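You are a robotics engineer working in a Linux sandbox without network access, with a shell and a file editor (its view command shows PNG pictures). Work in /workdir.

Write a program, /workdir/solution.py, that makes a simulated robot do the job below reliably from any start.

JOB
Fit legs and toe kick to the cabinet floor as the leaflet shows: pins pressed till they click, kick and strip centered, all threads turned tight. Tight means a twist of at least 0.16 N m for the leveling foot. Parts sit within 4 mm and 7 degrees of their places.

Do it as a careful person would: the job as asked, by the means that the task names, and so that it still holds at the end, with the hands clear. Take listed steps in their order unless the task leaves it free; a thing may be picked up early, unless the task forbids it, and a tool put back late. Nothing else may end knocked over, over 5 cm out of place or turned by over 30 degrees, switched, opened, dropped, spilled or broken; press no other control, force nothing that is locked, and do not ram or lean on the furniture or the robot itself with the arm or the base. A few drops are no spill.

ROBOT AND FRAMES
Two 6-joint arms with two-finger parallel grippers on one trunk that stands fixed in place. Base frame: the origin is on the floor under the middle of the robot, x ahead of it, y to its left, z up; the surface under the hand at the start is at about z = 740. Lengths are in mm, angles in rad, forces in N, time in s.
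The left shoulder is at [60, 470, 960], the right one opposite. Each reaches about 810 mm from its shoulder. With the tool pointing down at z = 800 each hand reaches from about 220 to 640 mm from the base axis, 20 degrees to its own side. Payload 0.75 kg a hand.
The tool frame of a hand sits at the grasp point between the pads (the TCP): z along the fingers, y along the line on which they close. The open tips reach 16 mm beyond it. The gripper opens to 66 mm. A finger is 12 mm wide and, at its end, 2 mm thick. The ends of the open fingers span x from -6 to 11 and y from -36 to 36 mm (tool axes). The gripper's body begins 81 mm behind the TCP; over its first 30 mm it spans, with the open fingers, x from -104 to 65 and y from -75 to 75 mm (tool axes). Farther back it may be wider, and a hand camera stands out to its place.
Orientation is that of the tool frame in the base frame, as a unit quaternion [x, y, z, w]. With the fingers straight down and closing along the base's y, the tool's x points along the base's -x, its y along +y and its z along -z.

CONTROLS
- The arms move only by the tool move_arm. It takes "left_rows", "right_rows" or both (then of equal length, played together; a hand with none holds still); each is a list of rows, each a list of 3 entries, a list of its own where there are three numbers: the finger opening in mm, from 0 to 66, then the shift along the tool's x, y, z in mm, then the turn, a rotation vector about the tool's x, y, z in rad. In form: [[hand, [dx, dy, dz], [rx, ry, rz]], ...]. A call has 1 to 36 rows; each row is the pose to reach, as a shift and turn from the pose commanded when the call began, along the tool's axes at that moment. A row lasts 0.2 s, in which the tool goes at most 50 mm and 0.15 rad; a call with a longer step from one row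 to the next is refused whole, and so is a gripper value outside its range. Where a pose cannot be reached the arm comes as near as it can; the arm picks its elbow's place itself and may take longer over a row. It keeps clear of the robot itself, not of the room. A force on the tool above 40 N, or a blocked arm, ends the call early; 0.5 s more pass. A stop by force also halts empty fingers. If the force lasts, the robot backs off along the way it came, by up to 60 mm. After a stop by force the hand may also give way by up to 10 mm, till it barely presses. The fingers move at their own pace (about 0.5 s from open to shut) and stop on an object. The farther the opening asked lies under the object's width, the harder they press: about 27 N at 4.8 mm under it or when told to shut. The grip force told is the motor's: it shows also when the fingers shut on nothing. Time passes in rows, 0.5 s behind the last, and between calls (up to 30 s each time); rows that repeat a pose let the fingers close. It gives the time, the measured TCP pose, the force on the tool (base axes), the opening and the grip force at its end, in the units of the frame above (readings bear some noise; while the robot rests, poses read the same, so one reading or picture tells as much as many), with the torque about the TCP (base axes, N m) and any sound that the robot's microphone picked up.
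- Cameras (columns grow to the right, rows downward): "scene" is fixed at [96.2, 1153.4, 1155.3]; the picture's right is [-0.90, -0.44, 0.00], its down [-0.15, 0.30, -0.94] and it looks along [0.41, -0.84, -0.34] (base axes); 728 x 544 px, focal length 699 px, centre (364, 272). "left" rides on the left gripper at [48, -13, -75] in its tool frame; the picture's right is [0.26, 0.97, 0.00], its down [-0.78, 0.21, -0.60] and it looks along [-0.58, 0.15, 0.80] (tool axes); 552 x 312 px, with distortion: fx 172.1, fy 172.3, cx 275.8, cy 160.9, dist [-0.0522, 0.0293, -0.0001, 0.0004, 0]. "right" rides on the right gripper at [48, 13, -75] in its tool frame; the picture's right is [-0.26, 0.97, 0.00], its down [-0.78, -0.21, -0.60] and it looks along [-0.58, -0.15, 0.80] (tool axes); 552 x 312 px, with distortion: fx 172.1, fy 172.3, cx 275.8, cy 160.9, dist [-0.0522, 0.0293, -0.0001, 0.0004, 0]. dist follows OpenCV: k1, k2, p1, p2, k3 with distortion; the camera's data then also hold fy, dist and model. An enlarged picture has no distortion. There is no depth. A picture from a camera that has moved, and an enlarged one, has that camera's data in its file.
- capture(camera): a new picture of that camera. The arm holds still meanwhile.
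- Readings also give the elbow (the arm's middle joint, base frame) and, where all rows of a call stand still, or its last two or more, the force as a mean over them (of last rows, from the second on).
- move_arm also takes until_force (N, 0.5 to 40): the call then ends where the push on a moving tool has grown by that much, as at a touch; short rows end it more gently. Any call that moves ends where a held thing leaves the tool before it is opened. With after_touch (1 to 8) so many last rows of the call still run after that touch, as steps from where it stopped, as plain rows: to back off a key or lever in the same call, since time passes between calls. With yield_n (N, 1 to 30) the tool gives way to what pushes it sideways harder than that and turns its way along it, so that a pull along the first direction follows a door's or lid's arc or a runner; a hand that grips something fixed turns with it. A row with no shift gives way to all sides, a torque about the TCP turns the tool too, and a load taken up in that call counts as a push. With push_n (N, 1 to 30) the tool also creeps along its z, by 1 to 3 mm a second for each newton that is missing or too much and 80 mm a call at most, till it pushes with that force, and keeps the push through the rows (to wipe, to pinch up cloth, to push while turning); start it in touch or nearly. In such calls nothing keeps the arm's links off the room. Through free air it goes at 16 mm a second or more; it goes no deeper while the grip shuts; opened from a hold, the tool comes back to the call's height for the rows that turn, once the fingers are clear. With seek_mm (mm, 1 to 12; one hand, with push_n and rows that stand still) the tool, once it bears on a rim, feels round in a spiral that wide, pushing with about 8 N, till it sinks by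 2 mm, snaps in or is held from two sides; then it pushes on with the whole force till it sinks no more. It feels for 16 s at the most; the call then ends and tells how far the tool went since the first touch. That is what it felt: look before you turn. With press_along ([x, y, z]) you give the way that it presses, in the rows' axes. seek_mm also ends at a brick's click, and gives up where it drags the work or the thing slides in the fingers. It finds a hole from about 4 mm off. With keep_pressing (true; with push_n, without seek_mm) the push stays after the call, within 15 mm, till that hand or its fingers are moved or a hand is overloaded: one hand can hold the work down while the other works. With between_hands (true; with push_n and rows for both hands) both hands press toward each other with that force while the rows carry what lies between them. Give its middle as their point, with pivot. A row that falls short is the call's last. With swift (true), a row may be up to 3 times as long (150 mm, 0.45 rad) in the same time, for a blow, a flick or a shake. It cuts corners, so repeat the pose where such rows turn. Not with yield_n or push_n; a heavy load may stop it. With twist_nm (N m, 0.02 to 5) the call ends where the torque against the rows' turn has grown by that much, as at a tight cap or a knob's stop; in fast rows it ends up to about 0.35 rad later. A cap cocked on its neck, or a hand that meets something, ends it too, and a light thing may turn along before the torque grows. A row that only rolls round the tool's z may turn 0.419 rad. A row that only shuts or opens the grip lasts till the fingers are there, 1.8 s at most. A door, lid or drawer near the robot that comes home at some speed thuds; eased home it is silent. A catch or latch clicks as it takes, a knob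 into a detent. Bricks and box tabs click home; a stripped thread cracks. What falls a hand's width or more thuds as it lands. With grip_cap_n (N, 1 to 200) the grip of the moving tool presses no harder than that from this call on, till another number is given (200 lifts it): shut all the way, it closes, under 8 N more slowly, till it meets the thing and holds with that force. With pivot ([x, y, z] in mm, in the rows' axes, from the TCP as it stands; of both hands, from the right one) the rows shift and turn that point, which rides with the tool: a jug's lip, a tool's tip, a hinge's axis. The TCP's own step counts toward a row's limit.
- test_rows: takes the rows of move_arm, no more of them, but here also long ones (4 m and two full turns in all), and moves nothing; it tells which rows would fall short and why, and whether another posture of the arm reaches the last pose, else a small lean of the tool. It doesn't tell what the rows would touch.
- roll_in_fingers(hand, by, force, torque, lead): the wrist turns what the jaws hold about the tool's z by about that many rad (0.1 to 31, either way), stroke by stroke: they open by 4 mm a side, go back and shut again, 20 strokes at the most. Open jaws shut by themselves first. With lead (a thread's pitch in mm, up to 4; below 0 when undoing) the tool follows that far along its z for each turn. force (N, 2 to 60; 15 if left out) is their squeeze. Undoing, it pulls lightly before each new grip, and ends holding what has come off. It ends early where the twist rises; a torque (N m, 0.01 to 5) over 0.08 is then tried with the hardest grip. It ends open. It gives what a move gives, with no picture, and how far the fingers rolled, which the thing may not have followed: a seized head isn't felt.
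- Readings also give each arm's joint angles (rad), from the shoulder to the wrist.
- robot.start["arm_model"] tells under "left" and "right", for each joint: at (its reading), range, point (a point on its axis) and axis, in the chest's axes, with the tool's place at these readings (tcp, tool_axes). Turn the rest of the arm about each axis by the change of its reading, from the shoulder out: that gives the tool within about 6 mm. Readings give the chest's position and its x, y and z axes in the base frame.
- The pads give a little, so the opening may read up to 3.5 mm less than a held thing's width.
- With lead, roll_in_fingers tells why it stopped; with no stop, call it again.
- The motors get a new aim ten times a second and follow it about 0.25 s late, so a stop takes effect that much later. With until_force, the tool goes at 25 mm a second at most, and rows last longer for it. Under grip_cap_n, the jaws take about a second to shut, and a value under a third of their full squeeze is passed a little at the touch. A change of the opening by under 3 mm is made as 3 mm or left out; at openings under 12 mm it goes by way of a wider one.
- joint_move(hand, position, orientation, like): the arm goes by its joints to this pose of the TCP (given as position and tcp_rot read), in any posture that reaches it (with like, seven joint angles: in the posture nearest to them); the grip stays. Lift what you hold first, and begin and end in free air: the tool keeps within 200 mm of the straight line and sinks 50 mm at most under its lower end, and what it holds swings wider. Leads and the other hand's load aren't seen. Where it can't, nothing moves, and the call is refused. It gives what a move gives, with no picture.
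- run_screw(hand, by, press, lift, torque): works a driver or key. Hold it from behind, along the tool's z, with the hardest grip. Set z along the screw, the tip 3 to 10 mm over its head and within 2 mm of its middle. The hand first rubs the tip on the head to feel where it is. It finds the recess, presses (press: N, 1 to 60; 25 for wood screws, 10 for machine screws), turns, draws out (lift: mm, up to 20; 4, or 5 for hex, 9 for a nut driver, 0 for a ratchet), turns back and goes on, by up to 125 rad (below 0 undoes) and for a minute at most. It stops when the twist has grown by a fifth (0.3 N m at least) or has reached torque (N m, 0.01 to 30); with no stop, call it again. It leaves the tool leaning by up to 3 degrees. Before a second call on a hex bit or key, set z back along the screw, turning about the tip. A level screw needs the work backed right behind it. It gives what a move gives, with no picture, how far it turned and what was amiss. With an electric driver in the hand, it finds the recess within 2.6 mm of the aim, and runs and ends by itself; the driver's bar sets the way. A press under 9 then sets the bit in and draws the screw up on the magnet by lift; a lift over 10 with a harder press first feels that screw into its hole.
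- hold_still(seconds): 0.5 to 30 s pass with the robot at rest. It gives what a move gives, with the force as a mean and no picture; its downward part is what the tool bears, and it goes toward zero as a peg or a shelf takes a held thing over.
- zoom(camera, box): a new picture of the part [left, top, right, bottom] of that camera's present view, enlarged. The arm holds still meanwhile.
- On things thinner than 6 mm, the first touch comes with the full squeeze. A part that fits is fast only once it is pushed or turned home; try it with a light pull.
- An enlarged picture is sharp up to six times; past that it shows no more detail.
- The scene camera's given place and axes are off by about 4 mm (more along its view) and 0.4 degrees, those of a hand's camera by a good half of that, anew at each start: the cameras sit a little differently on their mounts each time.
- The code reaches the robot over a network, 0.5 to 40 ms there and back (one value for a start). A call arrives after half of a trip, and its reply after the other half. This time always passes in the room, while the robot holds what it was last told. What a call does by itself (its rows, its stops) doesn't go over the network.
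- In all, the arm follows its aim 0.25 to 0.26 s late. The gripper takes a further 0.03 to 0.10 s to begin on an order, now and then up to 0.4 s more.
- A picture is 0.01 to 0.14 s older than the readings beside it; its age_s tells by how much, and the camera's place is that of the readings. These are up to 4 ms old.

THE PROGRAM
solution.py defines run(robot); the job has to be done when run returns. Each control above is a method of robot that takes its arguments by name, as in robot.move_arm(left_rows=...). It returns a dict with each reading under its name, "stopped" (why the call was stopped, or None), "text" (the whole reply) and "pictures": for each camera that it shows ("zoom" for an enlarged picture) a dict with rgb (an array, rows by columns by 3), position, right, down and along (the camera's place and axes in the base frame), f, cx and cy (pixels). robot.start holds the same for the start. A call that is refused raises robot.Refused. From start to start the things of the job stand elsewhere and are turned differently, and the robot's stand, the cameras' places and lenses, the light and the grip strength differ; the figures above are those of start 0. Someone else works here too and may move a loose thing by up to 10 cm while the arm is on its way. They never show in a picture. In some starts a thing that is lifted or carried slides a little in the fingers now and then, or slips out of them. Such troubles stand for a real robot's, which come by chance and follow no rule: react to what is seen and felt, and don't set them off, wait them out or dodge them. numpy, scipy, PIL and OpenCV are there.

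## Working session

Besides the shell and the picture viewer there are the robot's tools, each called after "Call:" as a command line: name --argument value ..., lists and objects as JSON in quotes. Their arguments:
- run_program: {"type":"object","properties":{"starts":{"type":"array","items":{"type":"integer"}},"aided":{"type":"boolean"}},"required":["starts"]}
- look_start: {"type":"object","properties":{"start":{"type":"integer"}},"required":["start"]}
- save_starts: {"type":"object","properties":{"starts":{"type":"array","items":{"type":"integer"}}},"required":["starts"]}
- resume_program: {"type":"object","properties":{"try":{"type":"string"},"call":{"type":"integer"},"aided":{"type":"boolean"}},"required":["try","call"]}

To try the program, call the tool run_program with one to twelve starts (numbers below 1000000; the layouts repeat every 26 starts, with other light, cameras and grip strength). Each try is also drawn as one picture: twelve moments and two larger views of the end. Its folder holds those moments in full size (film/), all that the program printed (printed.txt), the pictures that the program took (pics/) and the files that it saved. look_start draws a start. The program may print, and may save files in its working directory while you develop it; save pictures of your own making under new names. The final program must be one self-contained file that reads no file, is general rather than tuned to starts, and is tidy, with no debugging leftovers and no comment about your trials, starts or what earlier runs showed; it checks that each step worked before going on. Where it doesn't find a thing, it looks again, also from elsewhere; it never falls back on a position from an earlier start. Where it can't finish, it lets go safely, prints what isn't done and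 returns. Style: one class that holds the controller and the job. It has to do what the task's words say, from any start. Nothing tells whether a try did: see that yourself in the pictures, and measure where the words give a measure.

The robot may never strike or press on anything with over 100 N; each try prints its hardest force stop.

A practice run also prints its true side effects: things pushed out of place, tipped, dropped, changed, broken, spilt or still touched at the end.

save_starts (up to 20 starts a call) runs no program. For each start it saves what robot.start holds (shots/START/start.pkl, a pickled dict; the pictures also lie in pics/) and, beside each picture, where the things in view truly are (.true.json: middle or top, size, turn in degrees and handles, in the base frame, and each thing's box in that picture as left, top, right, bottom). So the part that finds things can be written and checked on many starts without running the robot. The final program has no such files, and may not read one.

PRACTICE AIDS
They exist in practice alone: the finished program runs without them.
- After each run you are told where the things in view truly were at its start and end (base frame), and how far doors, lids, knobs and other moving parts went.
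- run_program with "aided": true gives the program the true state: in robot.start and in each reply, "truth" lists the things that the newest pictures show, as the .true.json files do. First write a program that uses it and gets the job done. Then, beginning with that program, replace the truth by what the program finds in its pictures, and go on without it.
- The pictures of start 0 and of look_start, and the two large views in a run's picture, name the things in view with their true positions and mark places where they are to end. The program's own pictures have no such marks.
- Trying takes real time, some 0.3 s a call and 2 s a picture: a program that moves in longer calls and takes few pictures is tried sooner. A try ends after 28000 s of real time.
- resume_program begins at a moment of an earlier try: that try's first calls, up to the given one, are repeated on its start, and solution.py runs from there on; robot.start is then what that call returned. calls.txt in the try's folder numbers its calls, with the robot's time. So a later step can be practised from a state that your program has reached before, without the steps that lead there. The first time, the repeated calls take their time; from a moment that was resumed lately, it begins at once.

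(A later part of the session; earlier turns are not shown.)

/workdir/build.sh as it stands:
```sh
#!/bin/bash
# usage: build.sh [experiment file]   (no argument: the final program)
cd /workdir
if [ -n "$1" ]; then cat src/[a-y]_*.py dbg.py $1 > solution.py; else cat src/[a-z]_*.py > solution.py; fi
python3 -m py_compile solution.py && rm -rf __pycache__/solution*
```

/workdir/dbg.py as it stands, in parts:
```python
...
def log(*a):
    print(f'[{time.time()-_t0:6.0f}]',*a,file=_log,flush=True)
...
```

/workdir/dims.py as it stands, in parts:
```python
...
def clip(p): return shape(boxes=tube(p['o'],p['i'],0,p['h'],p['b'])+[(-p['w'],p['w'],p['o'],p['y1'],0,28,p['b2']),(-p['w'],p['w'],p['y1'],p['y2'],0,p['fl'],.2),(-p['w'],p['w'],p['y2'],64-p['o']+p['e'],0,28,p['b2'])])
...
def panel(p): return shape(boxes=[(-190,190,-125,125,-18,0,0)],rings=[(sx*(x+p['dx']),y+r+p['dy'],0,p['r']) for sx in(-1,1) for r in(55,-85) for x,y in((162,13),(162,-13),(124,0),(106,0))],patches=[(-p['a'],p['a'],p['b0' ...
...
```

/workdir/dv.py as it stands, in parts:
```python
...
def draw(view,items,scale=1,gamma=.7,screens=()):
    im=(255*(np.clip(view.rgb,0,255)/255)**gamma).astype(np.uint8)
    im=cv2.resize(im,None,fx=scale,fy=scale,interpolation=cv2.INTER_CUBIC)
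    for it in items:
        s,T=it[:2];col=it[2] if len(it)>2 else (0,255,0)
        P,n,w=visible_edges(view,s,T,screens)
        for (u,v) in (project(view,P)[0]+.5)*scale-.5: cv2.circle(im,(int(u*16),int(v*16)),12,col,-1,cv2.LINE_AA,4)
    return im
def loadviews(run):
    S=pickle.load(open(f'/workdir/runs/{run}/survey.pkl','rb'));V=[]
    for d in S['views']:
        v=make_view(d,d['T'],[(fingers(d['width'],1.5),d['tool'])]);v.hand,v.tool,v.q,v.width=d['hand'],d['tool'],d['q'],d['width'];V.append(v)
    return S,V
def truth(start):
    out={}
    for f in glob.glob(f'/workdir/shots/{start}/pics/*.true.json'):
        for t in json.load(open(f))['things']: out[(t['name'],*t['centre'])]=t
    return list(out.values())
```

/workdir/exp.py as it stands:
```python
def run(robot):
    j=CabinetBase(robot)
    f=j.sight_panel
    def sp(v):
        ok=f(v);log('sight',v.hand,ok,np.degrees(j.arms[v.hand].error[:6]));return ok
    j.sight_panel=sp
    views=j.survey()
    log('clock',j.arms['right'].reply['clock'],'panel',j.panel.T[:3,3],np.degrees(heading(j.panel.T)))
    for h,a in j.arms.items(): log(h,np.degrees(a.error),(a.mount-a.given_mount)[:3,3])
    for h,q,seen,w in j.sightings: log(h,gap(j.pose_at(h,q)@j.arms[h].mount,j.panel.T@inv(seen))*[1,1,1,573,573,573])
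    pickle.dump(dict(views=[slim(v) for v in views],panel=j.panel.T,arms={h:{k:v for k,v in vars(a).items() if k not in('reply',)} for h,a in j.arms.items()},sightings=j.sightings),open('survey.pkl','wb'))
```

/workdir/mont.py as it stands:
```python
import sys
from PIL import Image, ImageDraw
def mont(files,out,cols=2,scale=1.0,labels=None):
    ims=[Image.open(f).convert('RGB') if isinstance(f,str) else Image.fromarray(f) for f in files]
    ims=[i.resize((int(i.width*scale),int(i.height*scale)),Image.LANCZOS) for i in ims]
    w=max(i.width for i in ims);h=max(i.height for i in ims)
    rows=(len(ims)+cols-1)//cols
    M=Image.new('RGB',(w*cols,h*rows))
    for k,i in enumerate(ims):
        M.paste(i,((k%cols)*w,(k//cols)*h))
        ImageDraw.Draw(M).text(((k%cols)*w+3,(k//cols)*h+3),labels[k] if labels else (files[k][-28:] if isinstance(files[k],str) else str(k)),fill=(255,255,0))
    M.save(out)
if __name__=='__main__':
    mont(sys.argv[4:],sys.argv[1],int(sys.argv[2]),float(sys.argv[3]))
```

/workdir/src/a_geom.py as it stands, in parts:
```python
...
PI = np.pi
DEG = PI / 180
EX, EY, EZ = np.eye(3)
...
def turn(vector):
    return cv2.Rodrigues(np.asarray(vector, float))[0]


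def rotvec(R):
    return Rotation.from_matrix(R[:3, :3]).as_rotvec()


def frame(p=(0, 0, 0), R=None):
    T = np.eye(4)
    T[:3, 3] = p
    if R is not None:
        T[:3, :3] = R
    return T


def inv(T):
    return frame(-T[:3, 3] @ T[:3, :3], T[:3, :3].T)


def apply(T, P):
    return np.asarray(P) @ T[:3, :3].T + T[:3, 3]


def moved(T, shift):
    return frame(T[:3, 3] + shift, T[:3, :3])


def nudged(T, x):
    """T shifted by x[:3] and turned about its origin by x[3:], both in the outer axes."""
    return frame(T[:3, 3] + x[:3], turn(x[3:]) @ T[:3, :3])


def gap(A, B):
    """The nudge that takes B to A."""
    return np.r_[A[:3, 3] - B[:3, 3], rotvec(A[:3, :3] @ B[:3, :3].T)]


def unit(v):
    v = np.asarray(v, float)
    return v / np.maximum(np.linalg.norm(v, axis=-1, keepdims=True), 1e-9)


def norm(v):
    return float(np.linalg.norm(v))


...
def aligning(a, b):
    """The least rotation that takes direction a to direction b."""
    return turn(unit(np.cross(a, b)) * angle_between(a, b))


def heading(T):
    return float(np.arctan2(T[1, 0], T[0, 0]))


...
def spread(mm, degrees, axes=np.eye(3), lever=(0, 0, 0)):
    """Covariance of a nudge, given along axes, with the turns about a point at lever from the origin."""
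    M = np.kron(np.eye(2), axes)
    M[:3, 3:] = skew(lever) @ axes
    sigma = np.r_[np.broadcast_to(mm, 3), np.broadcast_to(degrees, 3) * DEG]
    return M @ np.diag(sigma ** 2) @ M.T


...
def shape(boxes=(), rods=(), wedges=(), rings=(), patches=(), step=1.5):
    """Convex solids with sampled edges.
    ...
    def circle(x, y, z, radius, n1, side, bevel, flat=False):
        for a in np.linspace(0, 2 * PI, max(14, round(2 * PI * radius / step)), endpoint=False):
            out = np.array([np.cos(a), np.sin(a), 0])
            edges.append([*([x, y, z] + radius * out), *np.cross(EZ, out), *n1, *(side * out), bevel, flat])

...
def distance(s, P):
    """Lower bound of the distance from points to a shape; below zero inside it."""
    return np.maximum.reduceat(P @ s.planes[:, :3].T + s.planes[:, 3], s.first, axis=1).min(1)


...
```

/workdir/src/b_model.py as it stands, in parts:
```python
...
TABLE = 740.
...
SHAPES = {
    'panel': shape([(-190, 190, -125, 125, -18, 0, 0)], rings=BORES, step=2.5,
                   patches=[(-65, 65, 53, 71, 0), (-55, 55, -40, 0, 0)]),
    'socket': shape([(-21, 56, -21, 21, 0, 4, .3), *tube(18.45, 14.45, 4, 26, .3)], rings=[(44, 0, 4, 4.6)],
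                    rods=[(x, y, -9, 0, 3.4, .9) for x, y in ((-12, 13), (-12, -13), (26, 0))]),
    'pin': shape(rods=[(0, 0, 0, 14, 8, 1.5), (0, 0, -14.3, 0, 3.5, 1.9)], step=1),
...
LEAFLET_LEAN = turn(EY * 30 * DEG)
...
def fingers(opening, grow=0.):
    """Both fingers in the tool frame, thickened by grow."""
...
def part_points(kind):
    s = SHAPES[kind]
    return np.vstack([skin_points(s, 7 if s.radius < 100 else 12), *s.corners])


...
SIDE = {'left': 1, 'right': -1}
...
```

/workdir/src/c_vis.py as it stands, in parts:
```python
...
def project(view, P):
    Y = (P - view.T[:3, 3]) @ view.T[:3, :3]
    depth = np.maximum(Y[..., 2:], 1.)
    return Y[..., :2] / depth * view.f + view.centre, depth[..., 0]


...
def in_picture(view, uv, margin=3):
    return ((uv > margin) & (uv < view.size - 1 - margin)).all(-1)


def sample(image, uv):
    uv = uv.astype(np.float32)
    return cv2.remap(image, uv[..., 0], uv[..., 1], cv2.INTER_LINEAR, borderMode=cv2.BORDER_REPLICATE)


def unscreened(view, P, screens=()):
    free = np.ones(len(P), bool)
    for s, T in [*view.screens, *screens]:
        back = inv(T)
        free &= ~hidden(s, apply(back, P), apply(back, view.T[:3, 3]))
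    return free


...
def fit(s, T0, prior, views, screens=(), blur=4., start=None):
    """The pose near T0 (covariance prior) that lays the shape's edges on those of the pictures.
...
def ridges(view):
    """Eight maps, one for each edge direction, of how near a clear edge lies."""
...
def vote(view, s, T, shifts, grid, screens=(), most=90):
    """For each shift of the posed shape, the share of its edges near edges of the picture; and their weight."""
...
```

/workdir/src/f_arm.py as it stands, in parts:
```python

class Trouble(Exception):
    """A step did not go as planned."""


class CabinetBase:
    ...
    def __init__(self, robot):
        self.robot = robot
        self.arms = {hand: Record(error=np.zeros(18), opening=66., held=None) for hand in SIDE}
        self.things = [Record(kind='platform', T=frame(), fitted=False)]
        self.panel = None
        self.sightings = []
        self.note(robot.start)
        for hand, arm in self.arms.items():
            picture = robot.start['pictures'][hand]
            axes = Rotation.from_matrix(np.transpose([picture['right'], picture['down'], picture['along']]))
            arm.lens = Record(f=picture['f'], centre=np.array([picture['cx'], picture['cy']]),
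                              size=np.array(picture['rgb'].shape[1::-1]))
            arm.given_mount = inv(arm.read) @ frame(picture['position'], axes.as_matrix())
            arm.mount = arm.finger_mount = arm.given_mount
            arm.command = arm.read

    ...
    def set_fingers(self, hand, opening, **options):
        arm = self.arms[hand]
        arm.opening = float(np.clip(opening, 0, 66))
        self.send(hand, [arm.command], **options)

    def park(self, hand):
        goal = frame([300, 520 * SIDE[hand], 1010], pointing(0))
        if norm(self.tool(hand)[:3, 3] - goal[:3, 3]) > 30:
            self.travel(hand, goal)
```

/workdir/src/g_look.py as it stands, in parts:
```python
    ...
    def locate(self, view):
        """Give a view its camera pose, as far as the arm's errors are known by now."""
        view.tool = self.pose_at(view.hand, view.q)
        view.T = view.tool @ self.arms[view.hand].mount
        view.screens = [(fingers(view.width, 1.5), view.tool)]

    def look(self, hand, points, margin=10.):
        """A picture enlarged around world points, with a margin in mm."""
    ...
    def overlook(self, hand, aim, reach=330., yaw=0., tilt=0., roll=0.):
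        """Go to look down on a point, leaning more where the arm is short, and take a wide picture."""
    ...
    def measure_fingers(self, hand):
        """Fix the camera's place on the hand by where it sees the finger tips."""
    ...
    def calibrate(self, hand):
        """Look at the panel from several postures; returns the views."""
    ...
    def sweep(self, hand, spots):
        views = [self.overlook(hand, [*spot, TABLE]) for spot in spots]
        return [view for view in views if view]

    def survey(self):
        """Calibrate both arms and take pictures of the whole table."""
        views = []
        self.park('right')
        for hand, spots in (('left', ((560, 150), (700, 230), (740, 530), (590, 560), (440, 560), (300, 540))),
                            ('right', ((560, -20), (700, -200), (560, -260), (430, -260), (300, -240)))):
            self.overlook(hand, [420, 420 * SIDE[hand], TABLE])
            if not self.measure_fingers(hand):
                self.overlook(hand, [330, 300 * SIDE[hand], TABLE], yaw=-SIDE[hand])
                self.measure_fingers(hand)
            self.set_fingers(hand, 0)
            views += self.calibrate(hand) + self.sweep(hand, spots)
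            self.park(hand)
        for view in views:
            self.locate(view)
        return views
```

```bash
cd /workdir && cat > src/d_find.py <<'E'

# ---------------------------------------------------------------- finding things

# For each kind: how many there are, the height of its telling face, and the least and most of its
# brightness, warmth (red over blue, logarithmic) and redness (red over green), against the table top.
LOOKS = {
    'kick': (1, 826, (.1, .9), (-1., -.2), (-.6, -.07)), 'strip': (1, 756, (.15, .85), (.3, .8), (.22, .42)),
    'block': (1, 760, (.75, 2.), (.28, .8), (.06, .3)), 'pin': (4, 748, (.2, 2.), (.8, 4.), (.38, 2.)),
    'socket': (4, 760, (0., .55), (-.35, .3), (-.15, .15)), 'foot': (4, 764, (0., .6), (-.35, .3), (-.15, .15)),
    'leg': (4, 830, (.3, 2.5), (-.4, .2), (-.2, .12)), 'clip': (2, 764, (.2, 2.5), (-.5, .15), (-.2, .12)),
}
# The directions of a part that can point down when it rests on the table; the usual ones first.
DOWNS = {
    'socket': [(0, 0, -1), (0, 0, 1), (0, 1, .116), (0, -1, .116), (-1, 0, .116)],
    'pin': [(1, 0, 0), (0, 0, 1), (1, 0, -.36)], 'leg': [(0, 0, -1), (1, 0, 0)],
    'foot': [(0, 0, -1), (0, 0, 1), (1, 0, -.393)],
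    'clip': [(0, 0, -1), (1, 0, 0), (-1, 0, 0), (0, -1, 0), (0, 1, 0), (0, -.108, 1)],
    'kick': [(0, 0, -1), (0, 1, 0)], 'strip': [(0, 0, -1), (0, 1, 0), (0, 0, 1)], 'block': [(0, 0, -1)],
}
USUAL = {'pin': 2}
FOLDS = {'pin': 0, 'foot': 0, 'leg': 4, 'kick': 2, 'strip': 2, 'block': 2}
CELL = 4.
GRID = np.stack(np.meshgrid(np.arange(215, 900, CELL), np.arange(-560, 820, CELL), [0.], indexing='ij'), -1)[:, :, 0]


def resting(kind, down, place, yaw, level=TABLE):
    """The pose of a part that rests on a level with its middle over place."""
    down = unit(down)
    R = turn(EZ * yaw) @ (turn(EX * PI) if down[2] > .999 else aligning(down, -EZ))
    s = SHAPES[kind]
    return frame([*(place[:2] - (R @ s.middle)[:2]), level - (np.vstack(s.corners) @ R[2]).min()], R)


def yaws(kind, down, step):
    folds = FOLDS.get(kind, 1) if abs(unit(down)[2]) > .999 else 1
    return np.arange(0, 2 * PI / folds - 1e-6, step * DEG) if folds else [0.]


def middle_of(thing):
    return apply(thing.T, SHAPES[thing.kind].middle)


def table_colour(views, panel):
    places = GRID[8:110:4, 25:-20:4].reshape(-1, 3) + EZ * TABLE
    places = places[distance(SHAPES['panel'], apply(inv(panel), places)) > 10]
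    pixels = [(view, project(view, places)[0]) for view in views]
    return np.median(np.vstack([sample(view.rgb, uv[None])[0][in_picture(view, uv)] for view, uv in pixels]), 0)


def tint(view, kind):
    """Which pixels have the colour of a kind."""
    r, g, b = np.moveaxis((view.rgb + 2) / view.white, 2, 0)
    marks = (r + g + b) / 3, np.log(r / b), np.log(r / g)
    return np.prod([(m > low) & (m < high) for m, (low, high) in zip(marks, LOOKS[kind][2:])], 0).astype(np.float32)


def covered(view, screens):
    """Which pixels the posed shapes take up."""
    mask = np.zeros(view.size[::-1], np.uint8)
    for s, T in screens:
        for corners in s.corners:
            P = apply(T, corners)
            P = np.vstack([P + t * (np.roll(P, k, 0) - P) for k in (1, 2, 4) for t in (0, .25, .5, .75)])
            uv, depth = project(view, P)
            if (depth > 8).sum() > 2:
                cv2.fillConvexPoly(mask, cv2.convexHull(np.rint(uv[depth > 8]).astype(np.int32)), 1)
    return cv2.dilate(mask, np.ones((7, 7))) > 0


def heat(views, kind, screens, level=None):
    """For each cell of the table, how well the views agree that the kind's colour shows there."""
    places = GRID + EZ * (level or LOOKS[kind][1])
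    votes, weights = np.zeros((2, *GRID.shape[:2]))
    for view in views:
        free = ~covered(view, view.screens + screens)
        marks = tint(view, kind) * free
        if kind in ('leg', 'clip'):
            marks = np.minimum(8 * cv2.GaussianBlur(ridges(view)[0].max(0) * marks, (0, 0), view.f / 60), 1)
        uv, depth = project(view, places)
        weight = in_picture(view, uv) * (sample(free.astype(np.float32), uv) > .5) * (300 / np.maximum(depth, 200)) ** 3
        votes += weight * sample(marks, uv)
        weights += weight
    return (votes / (weights + .15)).astype(np.float32)


def slide(mm=6., degrees=8.):
    """Covariance of a thing that rests on a level surface."""
    return spread([mm, mm, 1.], [.6, .6, degrees])


def agree(kind, T, views, screens=(), blur=4.):
    """Fit a resting thing in each view that shows it, and join the results."""
    s, fits = SHAPES[kind], []
    for view in views:
        uv, depth = project(view, apply(T, np.vstack(s.corners)))
        if (in_picture(view, uv) & (depth < 520)).any() or s.radius > 90:
            fits.append(fit(s, T, spread([6, 6, 2], [1, 1, 8]), [view], screens, blur))
    fits = [f for f in fits if f.seen > 10]
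    H, g = np.linalg.inv(slide(20, 20)), np.zeros(6)
    for f in fits:
        if f.score > .45:
            weight = f.info @ np.linalg.inv(np.eye(6) + spread(1.5, .3) @ f.info)
            H, g = H + weight, g + weight @ gap(f.T, T)
    seen = sum(f.seen for f in fits)
    return Record(kind=kind, T=nudged(T, np.linalg.solve(H, g) * [1, 1, 0, 0, 0, 1]), fitted=False, seen=seen,
                  score=sum(f.score * f.seen for f in fits) / (seen + 8))


def best_votes(kind, poses, views, shifts, grid, screens=(), count=3):
    """The posed and shifted shapes that the views together speak for most."""
    found = []
    for T in poses:
        votes = [vote(view, SHAPES[kind], T, shifts, grid, screens) for view in views]
        share = sum(v * weight for v, weight in votes) / (sum(weight for _, weight in votes) + 8)
        found.append((share.max(), moved(T, shifts[share.argmax()])))
    return [T for _, T in sorted(found, key=lambda pair: -pair[0])[:count]]


def square(half_x, half_y, step):
    return np.array([[x, y, 0] for x in np.arange(-half_x, half_x + .1, step) for y in np.arange(-half_y, half_y + .1, step)])


def find_near(kind, place, views, screens=(), downs=None, half=21., level=TABLE):
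    """The best fit of a part of that kind around a place."""
    def worth(view):
        uv, depth = project(view, np.r_[place[:2], level + 10] + square(20, 20, 20))
        return (in_picture(view, uv, 12) & unscreened(view, np.r_[place[:2], level + 10] + square(20, 20, 20), screens)
                ).sum() * min(view.f / depth.mean(), 1.3)
    best = [view for view in sorted(views, key=worth)[:-3:-1] if worth(view) > 1]
    step = 2. if kind == 'pin' else 3.
    found = [Record(score=0.)]
    for down in (downs or DOWNS[kind][:USUAL.get(kind, 1)]) if best else ():
        poses = [resting(kind, down, place, yaw, level) for yaw in yaws(kind, down, 20 if kind == 'pin' else 10)]
        for T in best_votes(kind, poses, best, square(half, half, step), step, screens):
            T = fit(SHAPES[kind], T, slide(), best[:1], screens, 1.2 * step * best[0].f / 300).T
            found.append(agree(kind, resting(kind, down, apply(T, SHAPES[kind].middle), yaw_of(T, kind, down), level),
                               views, screens))
    return max(found, key=lambda thing: thing.score)


def yaw_of(T, kind, down):
    return rotvec(T[:3, :3] @ resting(kind, down, EZ, 0)[:3, :3].T)[2]


def find_bar(kind, views, screens, level=TABLE):
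    """The best fit of one of the long things."""
    s, warm = SHAPES[kind], heat(views, kind, screens)
    offsets, best = square(200, 200, CELL).reshape(101, 101, 3), (0, None)
    for yaw in np.arange(0, PI, 2 * DEG):
        x, y, _ = np.moveaxis(abs(offsets @ turn(EZ * yaw)), 2, 0)
        inside = (x < s.high[0]) * np.clip(s.high[1] + 2 - y, 0, 4)
        around = (x < s.high[0] + 20) * (y < s.high[1] + 22) * (inside == 0)
        match = cv2.filter2D(warm, -1, inside / inside.sum() - .7 * around / around.sum(), borderType=cv2.BORDER_CONSTANT)
        place = GRID.reshape(-1, 3)[match.argmax()]
        best = max(best, (match.max(), (place, yaw)), key=lambda pair: pair[0])
    if best[0] < .15:
        return Record(score=0.)
    place, yaw = best[1]
    poses = [resting(kind, -EZ, place, yaw + extra * DEG, level) for extra in np.arange(-3, 3.1, 1)]
    T = best_votes(kind, poses, views, square(48, 15, 3) @ turn(EZ * yaw).T, 3, screens)[0]
    return agree(kind, agree(kind, T, views, screens, 6).T, views, screens)


def find_leaflet(views, kick, screens):
    poses = [frame([max(kick[0], 650) + 75, kick[1], TABLE], turn(EZ * yaw * DEG) @ LEAFLET_LEAN) for yaw in range(-12, 13, 3)]
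    T = best_votes('leaflet', poses, views, square(95, 150, 5), 6, screens)[0]
    return agree('leaflet', T, views, screens, 8)


def screens_of(things):
    return [(SHAPES[thing.kind], thing.T) for thing in things if thing.kind != 'platform']


def find_parts(kind, views, things, wanted, downs=None, allowed=None):
    """Up to wanted further parts of a kind, away from the known things."""
    warm = cv2.GaussianBlur(heat(views, kind, screens_of(things)), (0, 0), 1 if kind == 'pin' else 2.5)
    for thing in things:
        warm *= distance(SHAPES[thing.kind], apply(inv(thing.T), GRID.reshape(-1, 3) + EZ * (TABLE + 12))).reshape(warm.shape) > 8
    warm *= 1 if allowed is None else allowed(GRID)
    found = []
    for _ in range(3 * wanted + 6):
        if warm.max() < .12 or sum(part.score > .6 for part in found) == wanted:
            break
        place = GRID.reshape(-1, 3)[warm.argmax()]
        near = [t for t in things + found if norm(middle_of(t)[:2] - place[:2]) < SHAPES[t.kind].radius + 110]
        part = find_near(kind, place, views, screens_of(near), downs)
        warm *= np.linalg.norm(GRID - place, axis=2) > 20
        if part.score > .42 and not any(overlap(part, other) for other in near):
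            found.append(part)
            warm *= np.linalg.norm((GRID - middle_of(part))[..., :2], axis=2) > (20 if kind == 'pin' else 36)
    return sorted(found, key=lambda part: -part.score)[:wanted]


def overlap(a, b):
    return distance(SHAPES[b.kind], apply(inv(b.T) @ a.T, part_points(a.kind))).min() < -3.5
E
cat > t2.py <<'E'
exec(open('dv.py').read())
import time
NM={'leg socket':'socket','square leg':'leg','toe kick clip':'clip','toe kick':'kick','sealing strip':'strip','locking pin':'pin','leveling foot':'foot'}
def detect(S,V):
  for hand in SIDE:
    W=[v for v in V if v.hand==hand];w=table_colour(W,S['panel'])
    for v in W: v.white=w
  things=[Record(kind='panel',T=S['panel'],score=1,seen=0)];tt=[]
  for kind in('kick','strip','block'):
    t0=time.time();t=find_bar(kind,V,screens_of(things),TABLE+6*(kind=='kick'));tt.append(time.time()-t0)
    if t.score>0: things.append(t)
    if kind=='kick':
      things.append(Record(kind='stand',T=moved(t.T,-6*EZ),score=1,seen=0))
      t0=time.time();things.append(find_leaflet(V,t.T[:3,3],screens_of(things)));tt.append(time.time()-t0)
  for kind in('pin','socket','foot','leg','clip'):
    t0=time.time();things+=find_parts(kind,V,things,LOOKS[kind][0]);tt.append(time.time()-t0)
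  return things,tt
for run in sys.argv[1:]:
  S,V=loadviews(run);things,tt=detect(S,V);TR=truth(run.split('start')[1]);print(run,np.round(tt))
  o={}
  for t in things:
    m=middle_of(t);c=[u for u in TR if NM.get(u['name'])==t.kind];u=min(c,key=lambda u:norm(u['centre']-m)) if c else None
    d=m-u['centre'] if u else m
    o.setdefault(t.kind,[]).append('%.2f(%s)'%(t.score,'%.0f,%.0f'%tuple(d[:2] if norm(d)<20 else m[:2])))
  print('  ',' '.join(k+':'+' '.join(v) for k,v in o.items()))
  pickle.dump([vars(t) for t in things],open(f'runs/{run}/things.pkl','wb'))
E
python3 t2.py 012_start1 012_start3 & python3 t2.py 012_start4 012_start7; wait
```

```text
012_start1 [2. 1. 2. 1. 2. 6. 2. 8. 2.]
   panel:1.00(431,209) kick:0.59(658,225) stand:1.00(658,225) leaflet:0.81(798,193) strip:0.94(10,5) block:0.88(447,618) pin:0.81(577,421) 0.75(299,632) 0.74(6,3) 0.71(6,4) socket:0.81(6,1) 0.77(7,1) 0.74(7,3) 0.72(8,4) foot:0.85(561,-158) 0.83(313,-49) 0.77(315,-127) 0.76(15,8) leg:0.57(11,5) 0.48(15,6) clip:0.71(7,4) 0.71(7,6)
012_start3 [2. 1. 2. 1. 2. 4. 1. 6. 3.]
   panel:1.00(405,104) kick:0.81(-5,1) stand:1.00(655,90) leaflet:0.82(803,36) strip:0.84(-2,-16) block:0.92(438,511) pin:0.71(504,554) 0.70(-3,-4) 0.68(-4,-4) 0.68(373,356) socket:0.83(-3,-5) 0.80(-3,-4) 0.74(-3,-2) 0.67(-4,-3) foot:0.84(417,-286) 0.79(581,-195) 0.77(518,-430) 0.77(-2,4) leg:0.63(-3,5) 0.57(-2,4) 0.55(-6,-1) 0.51(-4,1) clip:0.78(-4,-4) 0.77(-3,-2)
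012_start4 [ 2.  1.  2.  1.  1. 11.  2.  7.  3.]
   panel:1.00(399,225) kick:0.73(627,243) stand:1.00(627,243) leaflet:0.80(826,238) strip:0.96(-4,4) block:0.90(432,616) pin:0.73(-6,3) 0.72(-8,-1) 0.67(277,637) 0.61(650,647) socket:0.82(-7,2) 0.77(-7,-1) 0.77(-8,1) 0.72(-6,3) foot:0.85(408,-22) 0.83(-3,5) 0.81(663,-60) leg:0.70(-2,3) 0.65(-1,4) 0.65(-3,2) 0.56(-3,3) clip:0.74(-5,4) 0.72(-7,3)
012_start7 [2. 1. 2. 1. 2. 5. 1. 6. 8.]
   panel:1.00(378,130) kick:0.76(6,-9) stand:1.00(584,145) leaflet:0.87(796,138) strip:0.84(532,104) block:0.86(400,557) pin:0.79(450,372) 0.73(8,-7) 0.71(294,363) 0.68(11,-8) socket:0.84(9,-6) 0.83(12,-7) 0.77(5,-11) 0.71(8,-8) foot:0.88(496,-181) 0.84(287,-358) 0.83(580,-163) 0.82(-1,-6) leg:0.65(2,-6) 0.65(1,-6) 0.64(0,-8) 0.44(574,557) clip:0.79(9,-11) 0.51(624,368)
```

```bash
cd /workdir && cat > t1.py <<'E'
exec(open('dv.py').read())
rows=[]
for run in ('012_start1','012_start7','012_start4'):
  S,V=loadviews(run);things=[Record(**t) for t in pickle.load(open(f'runs/{run}/things.pkl','rb'))]
  for hand in SIDE:
    W=[v for v in V if v.hand==hand];w=table_colour(W,S['panel'])
    for v in W: v.white=w
  for kind in ('leg','clip','foot'):
    h=heat(V,kind,screens_of([t for t in things if t.kind not in('leg','clip',kind)]))
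    im=cv2.resize((h*255).astype(np.uint8)[::-1,::-1],None,fx=1.6,fy=1.6);im=np.dstack([im]*3).copy()
    for t in truth(run.split('start')[1]):
      if kind in t['name'].split()[-1]: cv2.circle(im,(int((816-t['centre'][1])/4*1.6),int((899-t['centre'][0])/4*1.6)),12,(255,0,0))
    rows.append(im)
mont(rows,'tmp/a.png',3)
E
python3 t1.py
```

```text
(no output)
```

View /workdir/tmp/a.png

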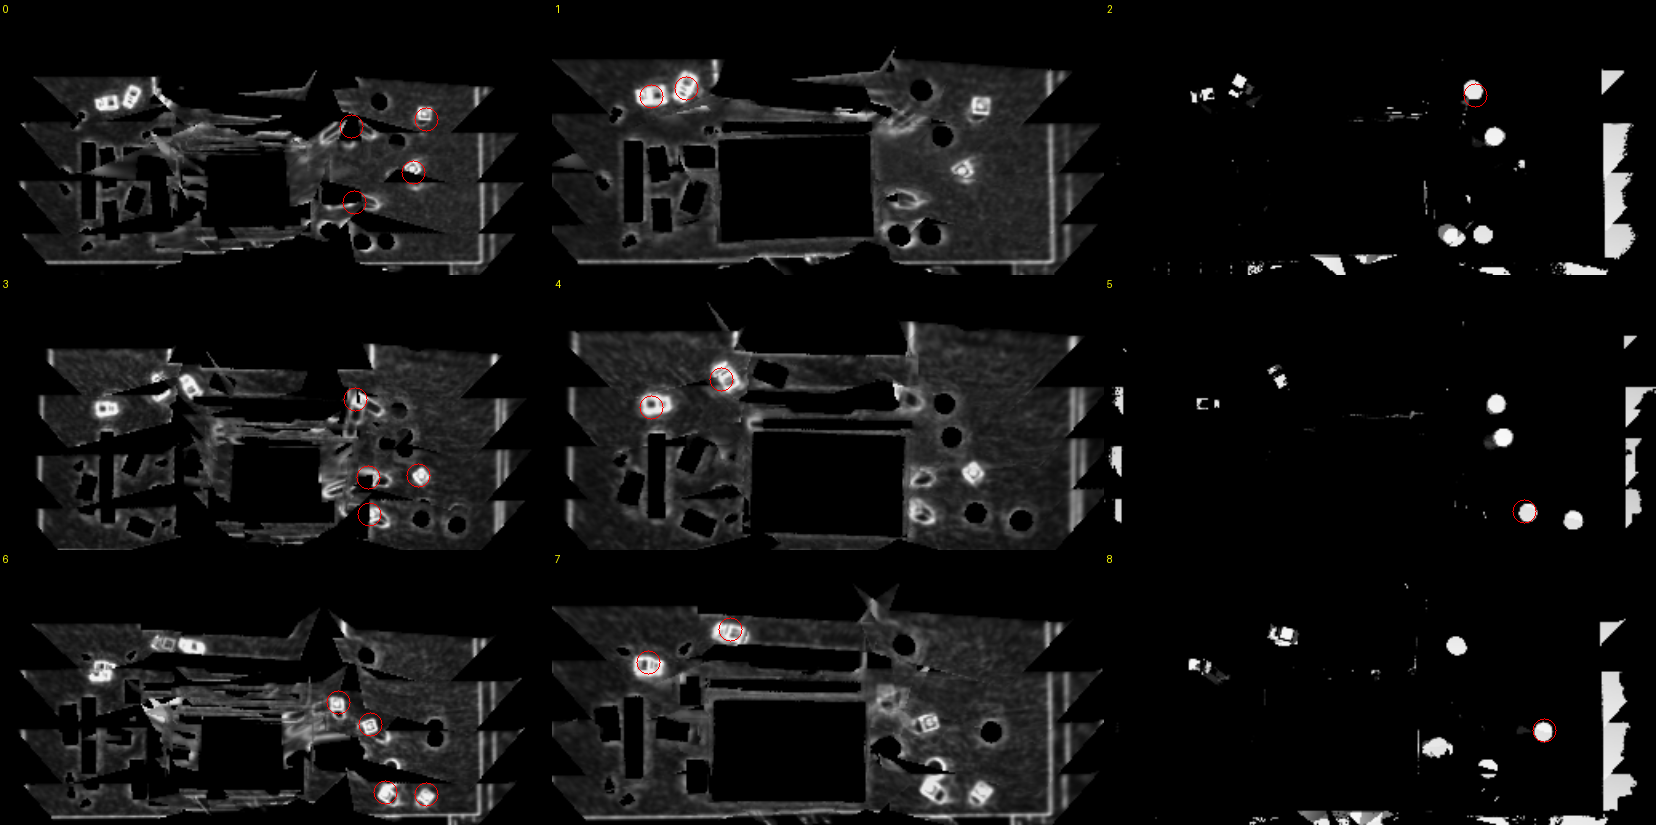

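```bash
cd /workdir && python3 - <<'E'
s=open('src/d_find.py').read()
s=s.replace('''    places = GRID + EZ * (level or LOOKS[kind][1])
    votes, weights''','''    places = GRID + EZ * (level or LOOKS[kind][1])
    screens = [(s, T) for s, T in screens if apply(T, np.vstack(s.corners))[:, 2].max() > places[0, 0, 2] - 25]
    votes, weights''')
s=s.replace("square(48, 15, 3) @","square(6, 15, 3) @")
s=s.replace("GRID = np.stack(np.meshgrid(np.arange(215, 900, CELL), np.arange(-560, 820, CELL), [0.], indexing='ij'), -1)[:, :, 0]",
"GRID = np.stack(np.meshgrid(np.arange(240, 860, CELL), np.arange(-500, 770, CELL), [0.], indexing='ij'), -1)[:, :, 0]")
s=s.replace("GRID[8:110:4, 25:-20:4]","GRID[2:110:4, 10:-10:4]")
s=s.replace('''    for thing in things:
        warm *= distance''','''    warm -= cv2.morphologyEx(warm, cv2.MORPH_OPEN, np.ones((1, 31))) + cv2.morphologyEx(warm, cv2.MORPH_OPEN, np.ones((31, 1)))
    for thing in things:
        warm *= distance''')
open('src/d_find.py','w').write(s)
s=open('src/g_look.py').read()
a=s.index('    def survey(self):')
s=s[:a]+'''    def survey(self):
        """Calibrate both arms, take pictures of the whole table and find the things on it."""
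        views = []
        self.park('right')
        for hand, spots in SWEEPS.items():
            for yaw, y in ((0, 420), (-1, 300), (-.5, 150)):
                self.overlook(hand, [400, y * SIDE[hand], TABLE], yaw=yaw * SIDE[hand])
                if self.measure_fingers(hand):
                    break
            self.set_fingers(hand, 0)
            own = self.calibrate(hand) + self.sweep(hand, spots)
            self.park(hand)
            self.arms[hand].white = table_colour(own, self.panel.T)
            views += own
        for view in views:
            self.locate(view)
        for kind in ('kick', 'strip', 'block'):
            bar = find_bar(kind, views, screens_of(self.things), TABLE + 6 * (kind == 'kick'))
            if bar.score > .45:
                self.things.append(bar)
                if kind == 'kick':
                    self.things.append(Record(kind='stand', T=moved(bar.T, -6 * EZ), fitted=False))
                    self.things.append(find_leaflet(views, bar.T[:3, 3], screens_of(self.things)))
        for kind in ('pin', 'socket', 'foot', 'clip', 'leg'):
            self.things += find_parts(kind, views, self.things, LOOKS[kind][0])
        return views
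'''
s=s.replace("        view.screens = [(fingers(view.width, 1.5), view.tool)]\n","        view.screens = [(fingers(view.width, 1.5), view.tool)]\n        view.white = self.arms[view.hand].white\n")
open('src/g_look.py','w').write(s)
s=open('src/f_arm.py').read()
s=s.replace("Record(error=np.zeros(18), opening=66., held=None)","Record(error=np.zeros(18), opening=66., held=None, white=None)")
s=s.replace('''class Trouble(Exception):''','''SWEEPS = {
    'left': [(560, 130), (680, 200), (760, 400), (730, 620), (650, 400), (610, 640), (530, 400), (490, 640),
             (410, 400), (380, 640), (300, 400), (290, 620)],
    'right': [(560, 20), (680, -90), (670, -320), (550, -110), (550, -340), (430, -90), (430, -340), (310, -90), (310, -320)],
}


class Trouble(Exception):''')
open('src/f_arm.py','w').write(s)
s=open('exp.py').read()
s=s.replace("    for h,q,seen,w in j.sightings: log","    pickle.dump([vars(t) for t in j.things],open('things.pkl','wb'))\n    for h,q,seen,w in j.sightings: log")
open('exp.py','w').write(s)
E
./build.sh exp.py
cat > t3.py <<'E'
exec(open('dv.py').read())
NM={'leg socket':'socket','square leg':'leg','toe kick clip':'clip','toe kick':'kick','sealing strip':'strip','locking pin':'pin','leveling foot':'foot','cabinet floor panel':'panel'}
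for run in sys.argv[1:]:
  things=[Record(**t) for t in pickle.load(open(f'runs/{run}/things.pkl','rb'))];TR=truth(run.split('start')[1]);o={}
  for t in things[1:]:
    m=middle_of(t);c=[u for u in TR if NM.get(u['name'])==t.kind];u=min(c,key=lambda u:norm(u['centre']-m)) if c else None
    d=m-u['centre'] if u else m
    o.setdefault(t.kind,[]).append('%.2f(%s)'%(getattr(t,'score',1),'%.0f,%.0f'%tuple(d[:2] if norm(d)<20 else m[:2])))
  print(run,' '.join(k+':'+' '.join(v) for k,v in o.items() if k!='stand'))
E
```

```text
(no output)
```

Call:
run_program --starts '[0,2,5,10]'

```text
start 0: the program ran to its end; ended at 101 s after 79 calls; force stops 0; side effects: none; picture: runs/013_start0/film.png
truly, at the start (base frame, mm): cabinet floor panel middle [410.0, 203.0, 749.0], turned -94.0 degrees; leg socket middle [308.0, 474.0, 757.0], turned 5.0 degrees; square leg middle [484.0, -93.0, 791.0], turned -161.0 degrees; leg socket middle [422.0, 544.0, 757.0], turned 14.0 degrees; square leg middle [633.0, -152.0, 791.0], turned 103.0 degrees; leg socket middle [519.0, 468.0, 757.0], turned 13.0 degrees; square leg middle [473.0, -192.0, 791.0], turned -84.0 degrees; leg socket middle [630.0, 665.0, 757.0], turned 98.0 degrees; square leg middle [590.0, -90.0, 791.0], turned -6.0 degrees; toe kick clip middle [723.0, 585.0, 754.0], turned -84.0 degrees; toe kick clip middle [583.0, 562.0, 754.0], turned -179.0 degrees; toe kick middle [649.0, 125.0, 786.0], turned -84.0 degrees; sealing strip middle [577.0, 203.0, 748.0], turned -90.0 degrees; locking pin middle [521.0, 545.0, 748.0], turned -152.0 degrees; leveling foot middle [551.0, -169.0, 752.0], turned -69.0 degrees; locking pin middle [680.0, 464.0, 748.0], turned -171.0 degrees
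truly, at the end (base frame, mm): cabinet floor panel middle [410.0, 203.0, 749.0], turned -94.0 degrees; leg socket middle [308.0, 474.0, 757.0], turned 5.0 degrees; square leg middle [484.0, -93.0, 791.0], turned -161.0 degrees; leg socket middle [422.0, 544.0, 757.0], turned 14.0 degrees; square leg middle [633.0, -152.0, 791.0], turned 103.0 degrees; leg socket middle [519.0, 468.0, 757.0], turned 13.0 degrees; square leg middle [473.0, -192.0, 791.0], turned -84.0 degrees; leg socket middle [630.0, 665.0, 757.0], turned 98.0 degrees; square leg middle [590.0, -90.0, 791.0], turned -6.0 degrees; toe kick clip middle [723.0, 585.0, 754.0], turned -84.0 degrees; toe kick clip middle [583.0, 562.0, 754.0], turned -179.0 degrees; toe kick middle [649.0, 125.0, 786.0], turned -84.0 degrees; sealing strip middle [577.0, 203.0, 748.0], turned -90.0 degrees; locking pin middle [521.0, 545.0, 748.0], turned -152.0 degrees; leveling foot middle [551.0, -169.0, 752.0], turned -69.0 degrees; locking pin middle [680.0, 464.0, 748.0], turned -171.0 degrees

start 2: the program ran to its end; ended at 99 s after 78 calls; force stops 0; side effects: none; picture: runs/013_start2/film.png
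truly, at the start (base frame, mm): cabinet floor panel middle [415.0, 100.0, 749.0], turned -90.0 degrees; leg socket middle [368.0, 367.0, 757.0], turned 3.0 degrees; square leg middle [489.0, -175.0, 791.0], turned -22.0 degrees; leg socket middle [554.0, 592.0, 757.0], turned -174.0 degrees; square leg middle [317.0, -272.0, 791.0], turned -134.0 degrees; leg socket middle [480.0, 373.0, 757.0], turned 60.0 degrees; square leg middle [561.0, -158.0, 791.0], turned 25.0 degrees; leg socket middle [716.0, 232.0, 757.0], turned -91.0 degrees; square leg middle [499.0, -240.0, 791.0], turned -93.0 degrees; toe kick clip middle [565.0, 382.0, 754.0], turned -90.0 degrees; toe kick clip middle [664.0, 411.0, 754.0], turned 110.0 degrees; toe kick middle [631.0, 123.0, 786.0], turned -89.0 degrees; sealing strip middle [578.0, 85.0, 748.0], turned -91.0 degrees; locking pin middle [290.0, 362.0, 748.0], turned 155.0 degrees; leveling foot middle [571.0, -229.0, 752.0], turned -113.0 degrees; locking pin middle [566.0, 466.0, 748.0], turned 42.0 degrees
truly, at the end (base frame, mm): cabinet floor panel middle [415.0, 100.0, 749.0], turned -90.0 degrees; leg socket middle [368.0, 367.0, 757.0], turned 3.0 degrees; square leg middle [489.0, -175.0, 791.0], turned -22.0 degrees; leg socket middle [554.0, 592.0, 757.0], turned -174.0 degrees; square leg middle [317.0, -272.0, 791.0], turned -134.0 degrees; leg socket middle [480.0, 373.0, 757.0], turned 60.0 degrees; square leg middle [561.0, -158.0, 791.0], turned 25.0 degrees; leg socket middle [716.0, 232.0, 757.0], turned -91.0 degrees; square leg middle [499.0, -240.0, 791.0], turned -93.0 degrees; toe kick clip middle [565.0, 382.0, 754.0], turned -90.0 degrees; toe kick clip middle [664.0, 411.0, 754.0], turned 110.0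 degrees; toe kick middle [631.0, 123.0, 786.0], turned -89.0 degrees; sealing strip middle [578.0, 85.0, 748.0], turned -91.0 degrees; locking pin middle [290.0, 362.0, 748.0], turned 155.0 degrees; leveling foot middle [571.0, -229.0, 752.0], turned -113.0 degrees; locking pin middle [566.0, 466.0, 748.0], turned 42.0 degrees

start 5: the program ran to its end; ended at 100 s after 79 calls; force stops 0; side effects: none; picture: runs/013_start5/film.png
truly, at the start (base frame, mm): cabinet floor panel middle [391.0, 88.0, 749.0], turned -92.0 degrees; leg socket middle [602.0, 614.0, 757.0], turned 65.0 degrees; square leg middle [370.0, -358.0, 791.0], turned 57.0 degrees; leg socket middle [452.0, 371.0, 757.0], turned -5.0 degrees; square leg middle [474.0, -249.0, 791.0], turned -98.0 degrees; leg socket middle [549.0, 385.0, 757.0], turned -83.0 degrees; square leg middle [520.0, -296.0, 791.0], turned -89.0 degrees; leg socket middle [310.0, 584.0, 757.0], turned -157.0 degrees; square leg middle [434.0, -159.0, 791.0], turned 14.0 degrees; toe kick clip middle [658.0, 373.0, 754.0], turned 79.0 degrees; toe kick clip middle [772.0, 413.0, 754.0], turned 88.0 degrees; toe kick middle [635.0, 99.0, 786.0], turned -90.0 degrees; sealing strip middle [550.0, 65.0, 748.0], turned -90.0 degrees; locking pin middle [371.0, 421.0, 748.0], turned 120.0 degrees; leveling foot middle [317.0, -192.0, 752.0], turned -123.0 degrees; locking pin middle [320.0, 345.0, 748.0], turned -6.0 degrees
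truly, at the end (base frame, mm): cabinet floor panel middle [391.0, 88.0, 749.0], turned -92.0 degrees; leg socket middle [602.0, 614.0, 757.0], turned 65.0 degrees; square leg middle [370.0, -358.0, 791.0], turned 57.0 degrees; leg socket middle [452.0, 371.0, 757.0], turned -5.0 degrees; square leg middle [474.0, -249.0, 791.0], turned -98.0 degrees; leg socket middle [549.0, 385.0, 757.0], turned -83.0 degrees; square leg middle [520.0, -296.0, 791.0], turned -89.0 degrees; leg socket middle [310.0, 584.0, 757.0], turned -157.0 degrees; square leg middle [434.0, -159.0, 791.0], turned 14.0 degrees; toe kick clip middle [658.0, 373.0, 754.0], turned 79.0 degrees; toe kick clip middle [772.0, 413.0, 754.0], turned 88.0 degrees; toe kick middle [635.0, 99.0, 786.0], turned -90.0 degrees; sealing strip middle [550.0, 65.0, 748.0], turned -90.0 degrees; locking pin middle [371.0, 421.0, 748.0], turned 120.0 degrees; leveling foot middle [317.0, -192.0, 752.0], turned -123.0 degrees; locking pin middle [320.0, 345.0, 748.0], turned -6.0 degrees

start 10: the program ran to its end; ended at 100 s after 79 calls; force stops 0; side effects: none; picture: runs/013_start10/film.png
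truly, at the start (base frame, mm): cabinet floor panel middle [397.0, 163.0, 749.0], turned -90.0 degrees; leg socket middle [333.0, 425.0, 757.0], turned 168.0 degrees; square leg middle [510.0, -100.0, 791.0], turned 0.0 degrees; leg socket middle [309.0, 523.0, 757.0], turned 19.0 degrees; square leg middle [476.0, -230.0, 791.0], turned 113.0 degrees; leg socket middle [500.0, 422.0, 757.0], turned 24.0 degrees; square leg middle [377.0, -200.0, 791.0], turned -120.0 degrees; leg socket middle [450.0, 712.0, 757.0], turned 73.0 degrees; square leg middle [323.0, -273.0, 791.0], turned 68.0 degrees; toe kick clip middle [679.0, 446.0, 754.0], turned 156.0 degrees; toe kick clip middle [618.0, 634.0, 754.0], turned -146.0 degrees; toe kick middle [611.0, 174.0, 786.0], turned -97.0 degrees; sealing strip middle [685.0, 197.0, 748.0], turned 88.0 degrees; locking pin middle [435.0, 563.0, 748.0], turned -157.0 degrees; leveling foot middle [308.0, -84.0, 752.0], turned 158.0 degrees; locking pin middle [618.0, 466.0, 748.0], turned -122.0 degrees
truly, at the end (base frame, mm): cabinet floor panel middle [397.0, 163.0, 749.0], turned -90.0 degrees; leg socket middle [333.0, 425.0, 757.0], turned 168.0 degrees; square leg middle [510.0, -100.0, 791.0], turned 0.0 degrees; leg socket middle [309.0, 523.0, 757.0], turned 19.0 degrees; square leg middle [476.0, -230.0, 791.0], turned 113.0 degrees; leg socket middle [500.0, 422.0, 757.0], turned 24.0 degrees; square leg middle [377.0, -200.0, 791.0], turned -120.0 degrees; leg socket middle [450.0, 712.0, 757.0], turned 73.0 degrees; square leg middle [323.0, -273.0, 791.0], turned 68.0 degrees; toe kick clip middle [679.0, 446.0, 754.0], turned 156.0 degrees; toe kick clip middle [618.0, 634.0, 754.0], turned -146.0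 degrees; toe kick middle [611.0, 174.0, 786.0], turned -97.0 degrees; sealing strip middle [685.0, 197.0, 748.0], turned 88.0 degrees; locking pin middle [435.0, 563.0, 748.0], turned -157.0 degrees; leveling foot middle [308.0, -84.0, 752.0], turned 158.0 degrees; locking pin middle [618.0, 466.0, 748.0], turned -122.0 degrees
```

```bash
cd /workdir && python3 t3.py 013_start{0,2,5,10}; grep -h clock runs/013*/log.txt
```

```text
013_start0 panel:1.00(0,-2) kick:0.79(1,-0) leaflet:0.83(821,197) strip:0.91(0,-0) block:0.91(441,611) pin:0.77(0,-4) 0.74(377,662) 0.71(577,719) 0.67(0,-4) socket:0.77(1,-4) 0.76(0,-3) 0.72(0,-4) 0.70(1,-4) foot:0.86(-2,3) 0.84(598,-267) 0.84(293,-260) 0.83(311,-103) clip:0.76(2,-4) 0.70(0,-3) leg:0.65(-1,2) 0.63(-1,7) 0.62(-3,3) 0.57(-3,2)
013_start2 panel:1.00(1,7) kick:0.74(3,10) leaflet:0.89(848,53) strip:0.94(2,8) block:0.91(434,525) pin:0.80(-3,7) 0.79(370,458) 0.77(-5,12) 0.72(473,483) socket:0.79(-7,12) 0.76(-3,8) 0.75(-0,12) 0.72(-3,10) foot:0.84(466,-430) 0.81(704,-192) 0.80(5,7) 0.80(362,-174) clip:0.78(-3,13) 0.73(-3,11) leg:0.57(6,5) 0.55(6,5)
013_start5 panel:1.00(1,8) kick:0.75(4,11) leaflet:0.71(784,60) strip:0.96(2,9) block:0.88(435,519) pin:0.73(670,508) 0.73(-3,5) 0.72(-4,3) 0.70(500,467) socket:0.79(-3,7) 0.77(-5,2) 0.76(-6,7) 0.74(-3,6) foot:0.89(5,8) 0.88(535,-162) 0.88(623,-128) 0.76(728,-262) clip:0.71(-4,10) 0.65(-3,9) leg:0.68(6,13) 0.65(4,11) 0.62(6,12) 0.60(6,9)
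013_start10 panel:1.00(-1,0) kick:0.81(2,1) leaflet:0.84(832,198) strip:0.96(-1,2) block:0.96(436,617) pin:0.82(529,569) 0.80(-2,3) 0.74(-4,2) 0.73(563,547) socket:0.84(-3,1) 0.84(-2,2) 0.83(-5,2) 0.77(-3,2) foot:0.87(395,-82) 0.87(570,-221) 0.86(0,-1) 0.85(663,-83) clip:0.77(-2,3) 0.74(-4,2) leg:0.70(2,-1) 0.70(2,-0) 0.65(1,-1) 0.62(0,0)
[   339] clock 100.9 panel [410.3 201.4 758. ] -93.95346735256867
[   324] clock 99.9 panel [396.1 163.5 758. ] -89.46265991586496
[   340] clock 99.2 panel [416.  107.1 758. ] -89.50885008645972
[   338] clock 99.8 panel [392.   96.4 758. ] -91.83210370425944
```

```bash
cd /workdir && cat > t1.py <<'E'
exec(open('dv.py').read())
run='013_start2'
S,V=loadviews(run);things=[Record(**t) for t in pickle.load(open(f'runs/{run}/things.pkl','rb'))]
for hand in SIDE:
    W=[v for v in V if v.hand==hand];w=table_colour(W,S['panel'])
    for v in W: v.white=w
ims=[]
known=[t for t in things if t.kind not in('leg','platform')]
for t in truth(2):
  if 'square leg' in t['name']:
    p=np.array(t['centre'])+[5,5,0]
    r=find_near('leg',p,V,screens_of(known));print(p,r.score,middle_of(r),np.degrees(heading(r.T))%90,t['yaw']%90)
    k=0
    for v in V[::-1]:
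      uv=project(v,middle_of(r)[None])[0][0]
      if in_picture(v,uv,30) and k<5:
        f=fit(SHAPES['leg'],r.T,spread([6,6,2],[1,1,8]),[v],screens_of(known),4)
        im=np.pad(draw(v,[(SHAPES['leg'],f.T)],3),((150,150),(150,150),(0,0)));u,w=(uv*3).astype(int);im=im[w:w+300,u:u+300].copy();cv2.putText(im,'%.2f %.0f'%(f.score,f.seen),(5,290),0,.7,(255,0,0),2);ims.append(im);k+=1
    ims+=[np.zeros((300,300,3),np.uint8)]*(5-k)
mont(ims,'tmp/a.png',5)
E
python3 t1.py
```

```text
[ 494. -170.  791.] 0.6376674451023987 [ 494.06 -167.82  791.  ] 68.2609579603841 68.0
[ 322. -267.  791.] 0.5707280160539235 [ 322.89 -266.81  791.  ] 45.99004215336686 46.0
[ 566. -153.  791.] 0.6611048768324842 [ 565.94 -150.74  791.  ] 26.096721674017267 25.0
[ 504. -235.  791.] 0.5481944384489644 [ 505.28 -234.75  791.  ] 86.79062279104699 87.0
```

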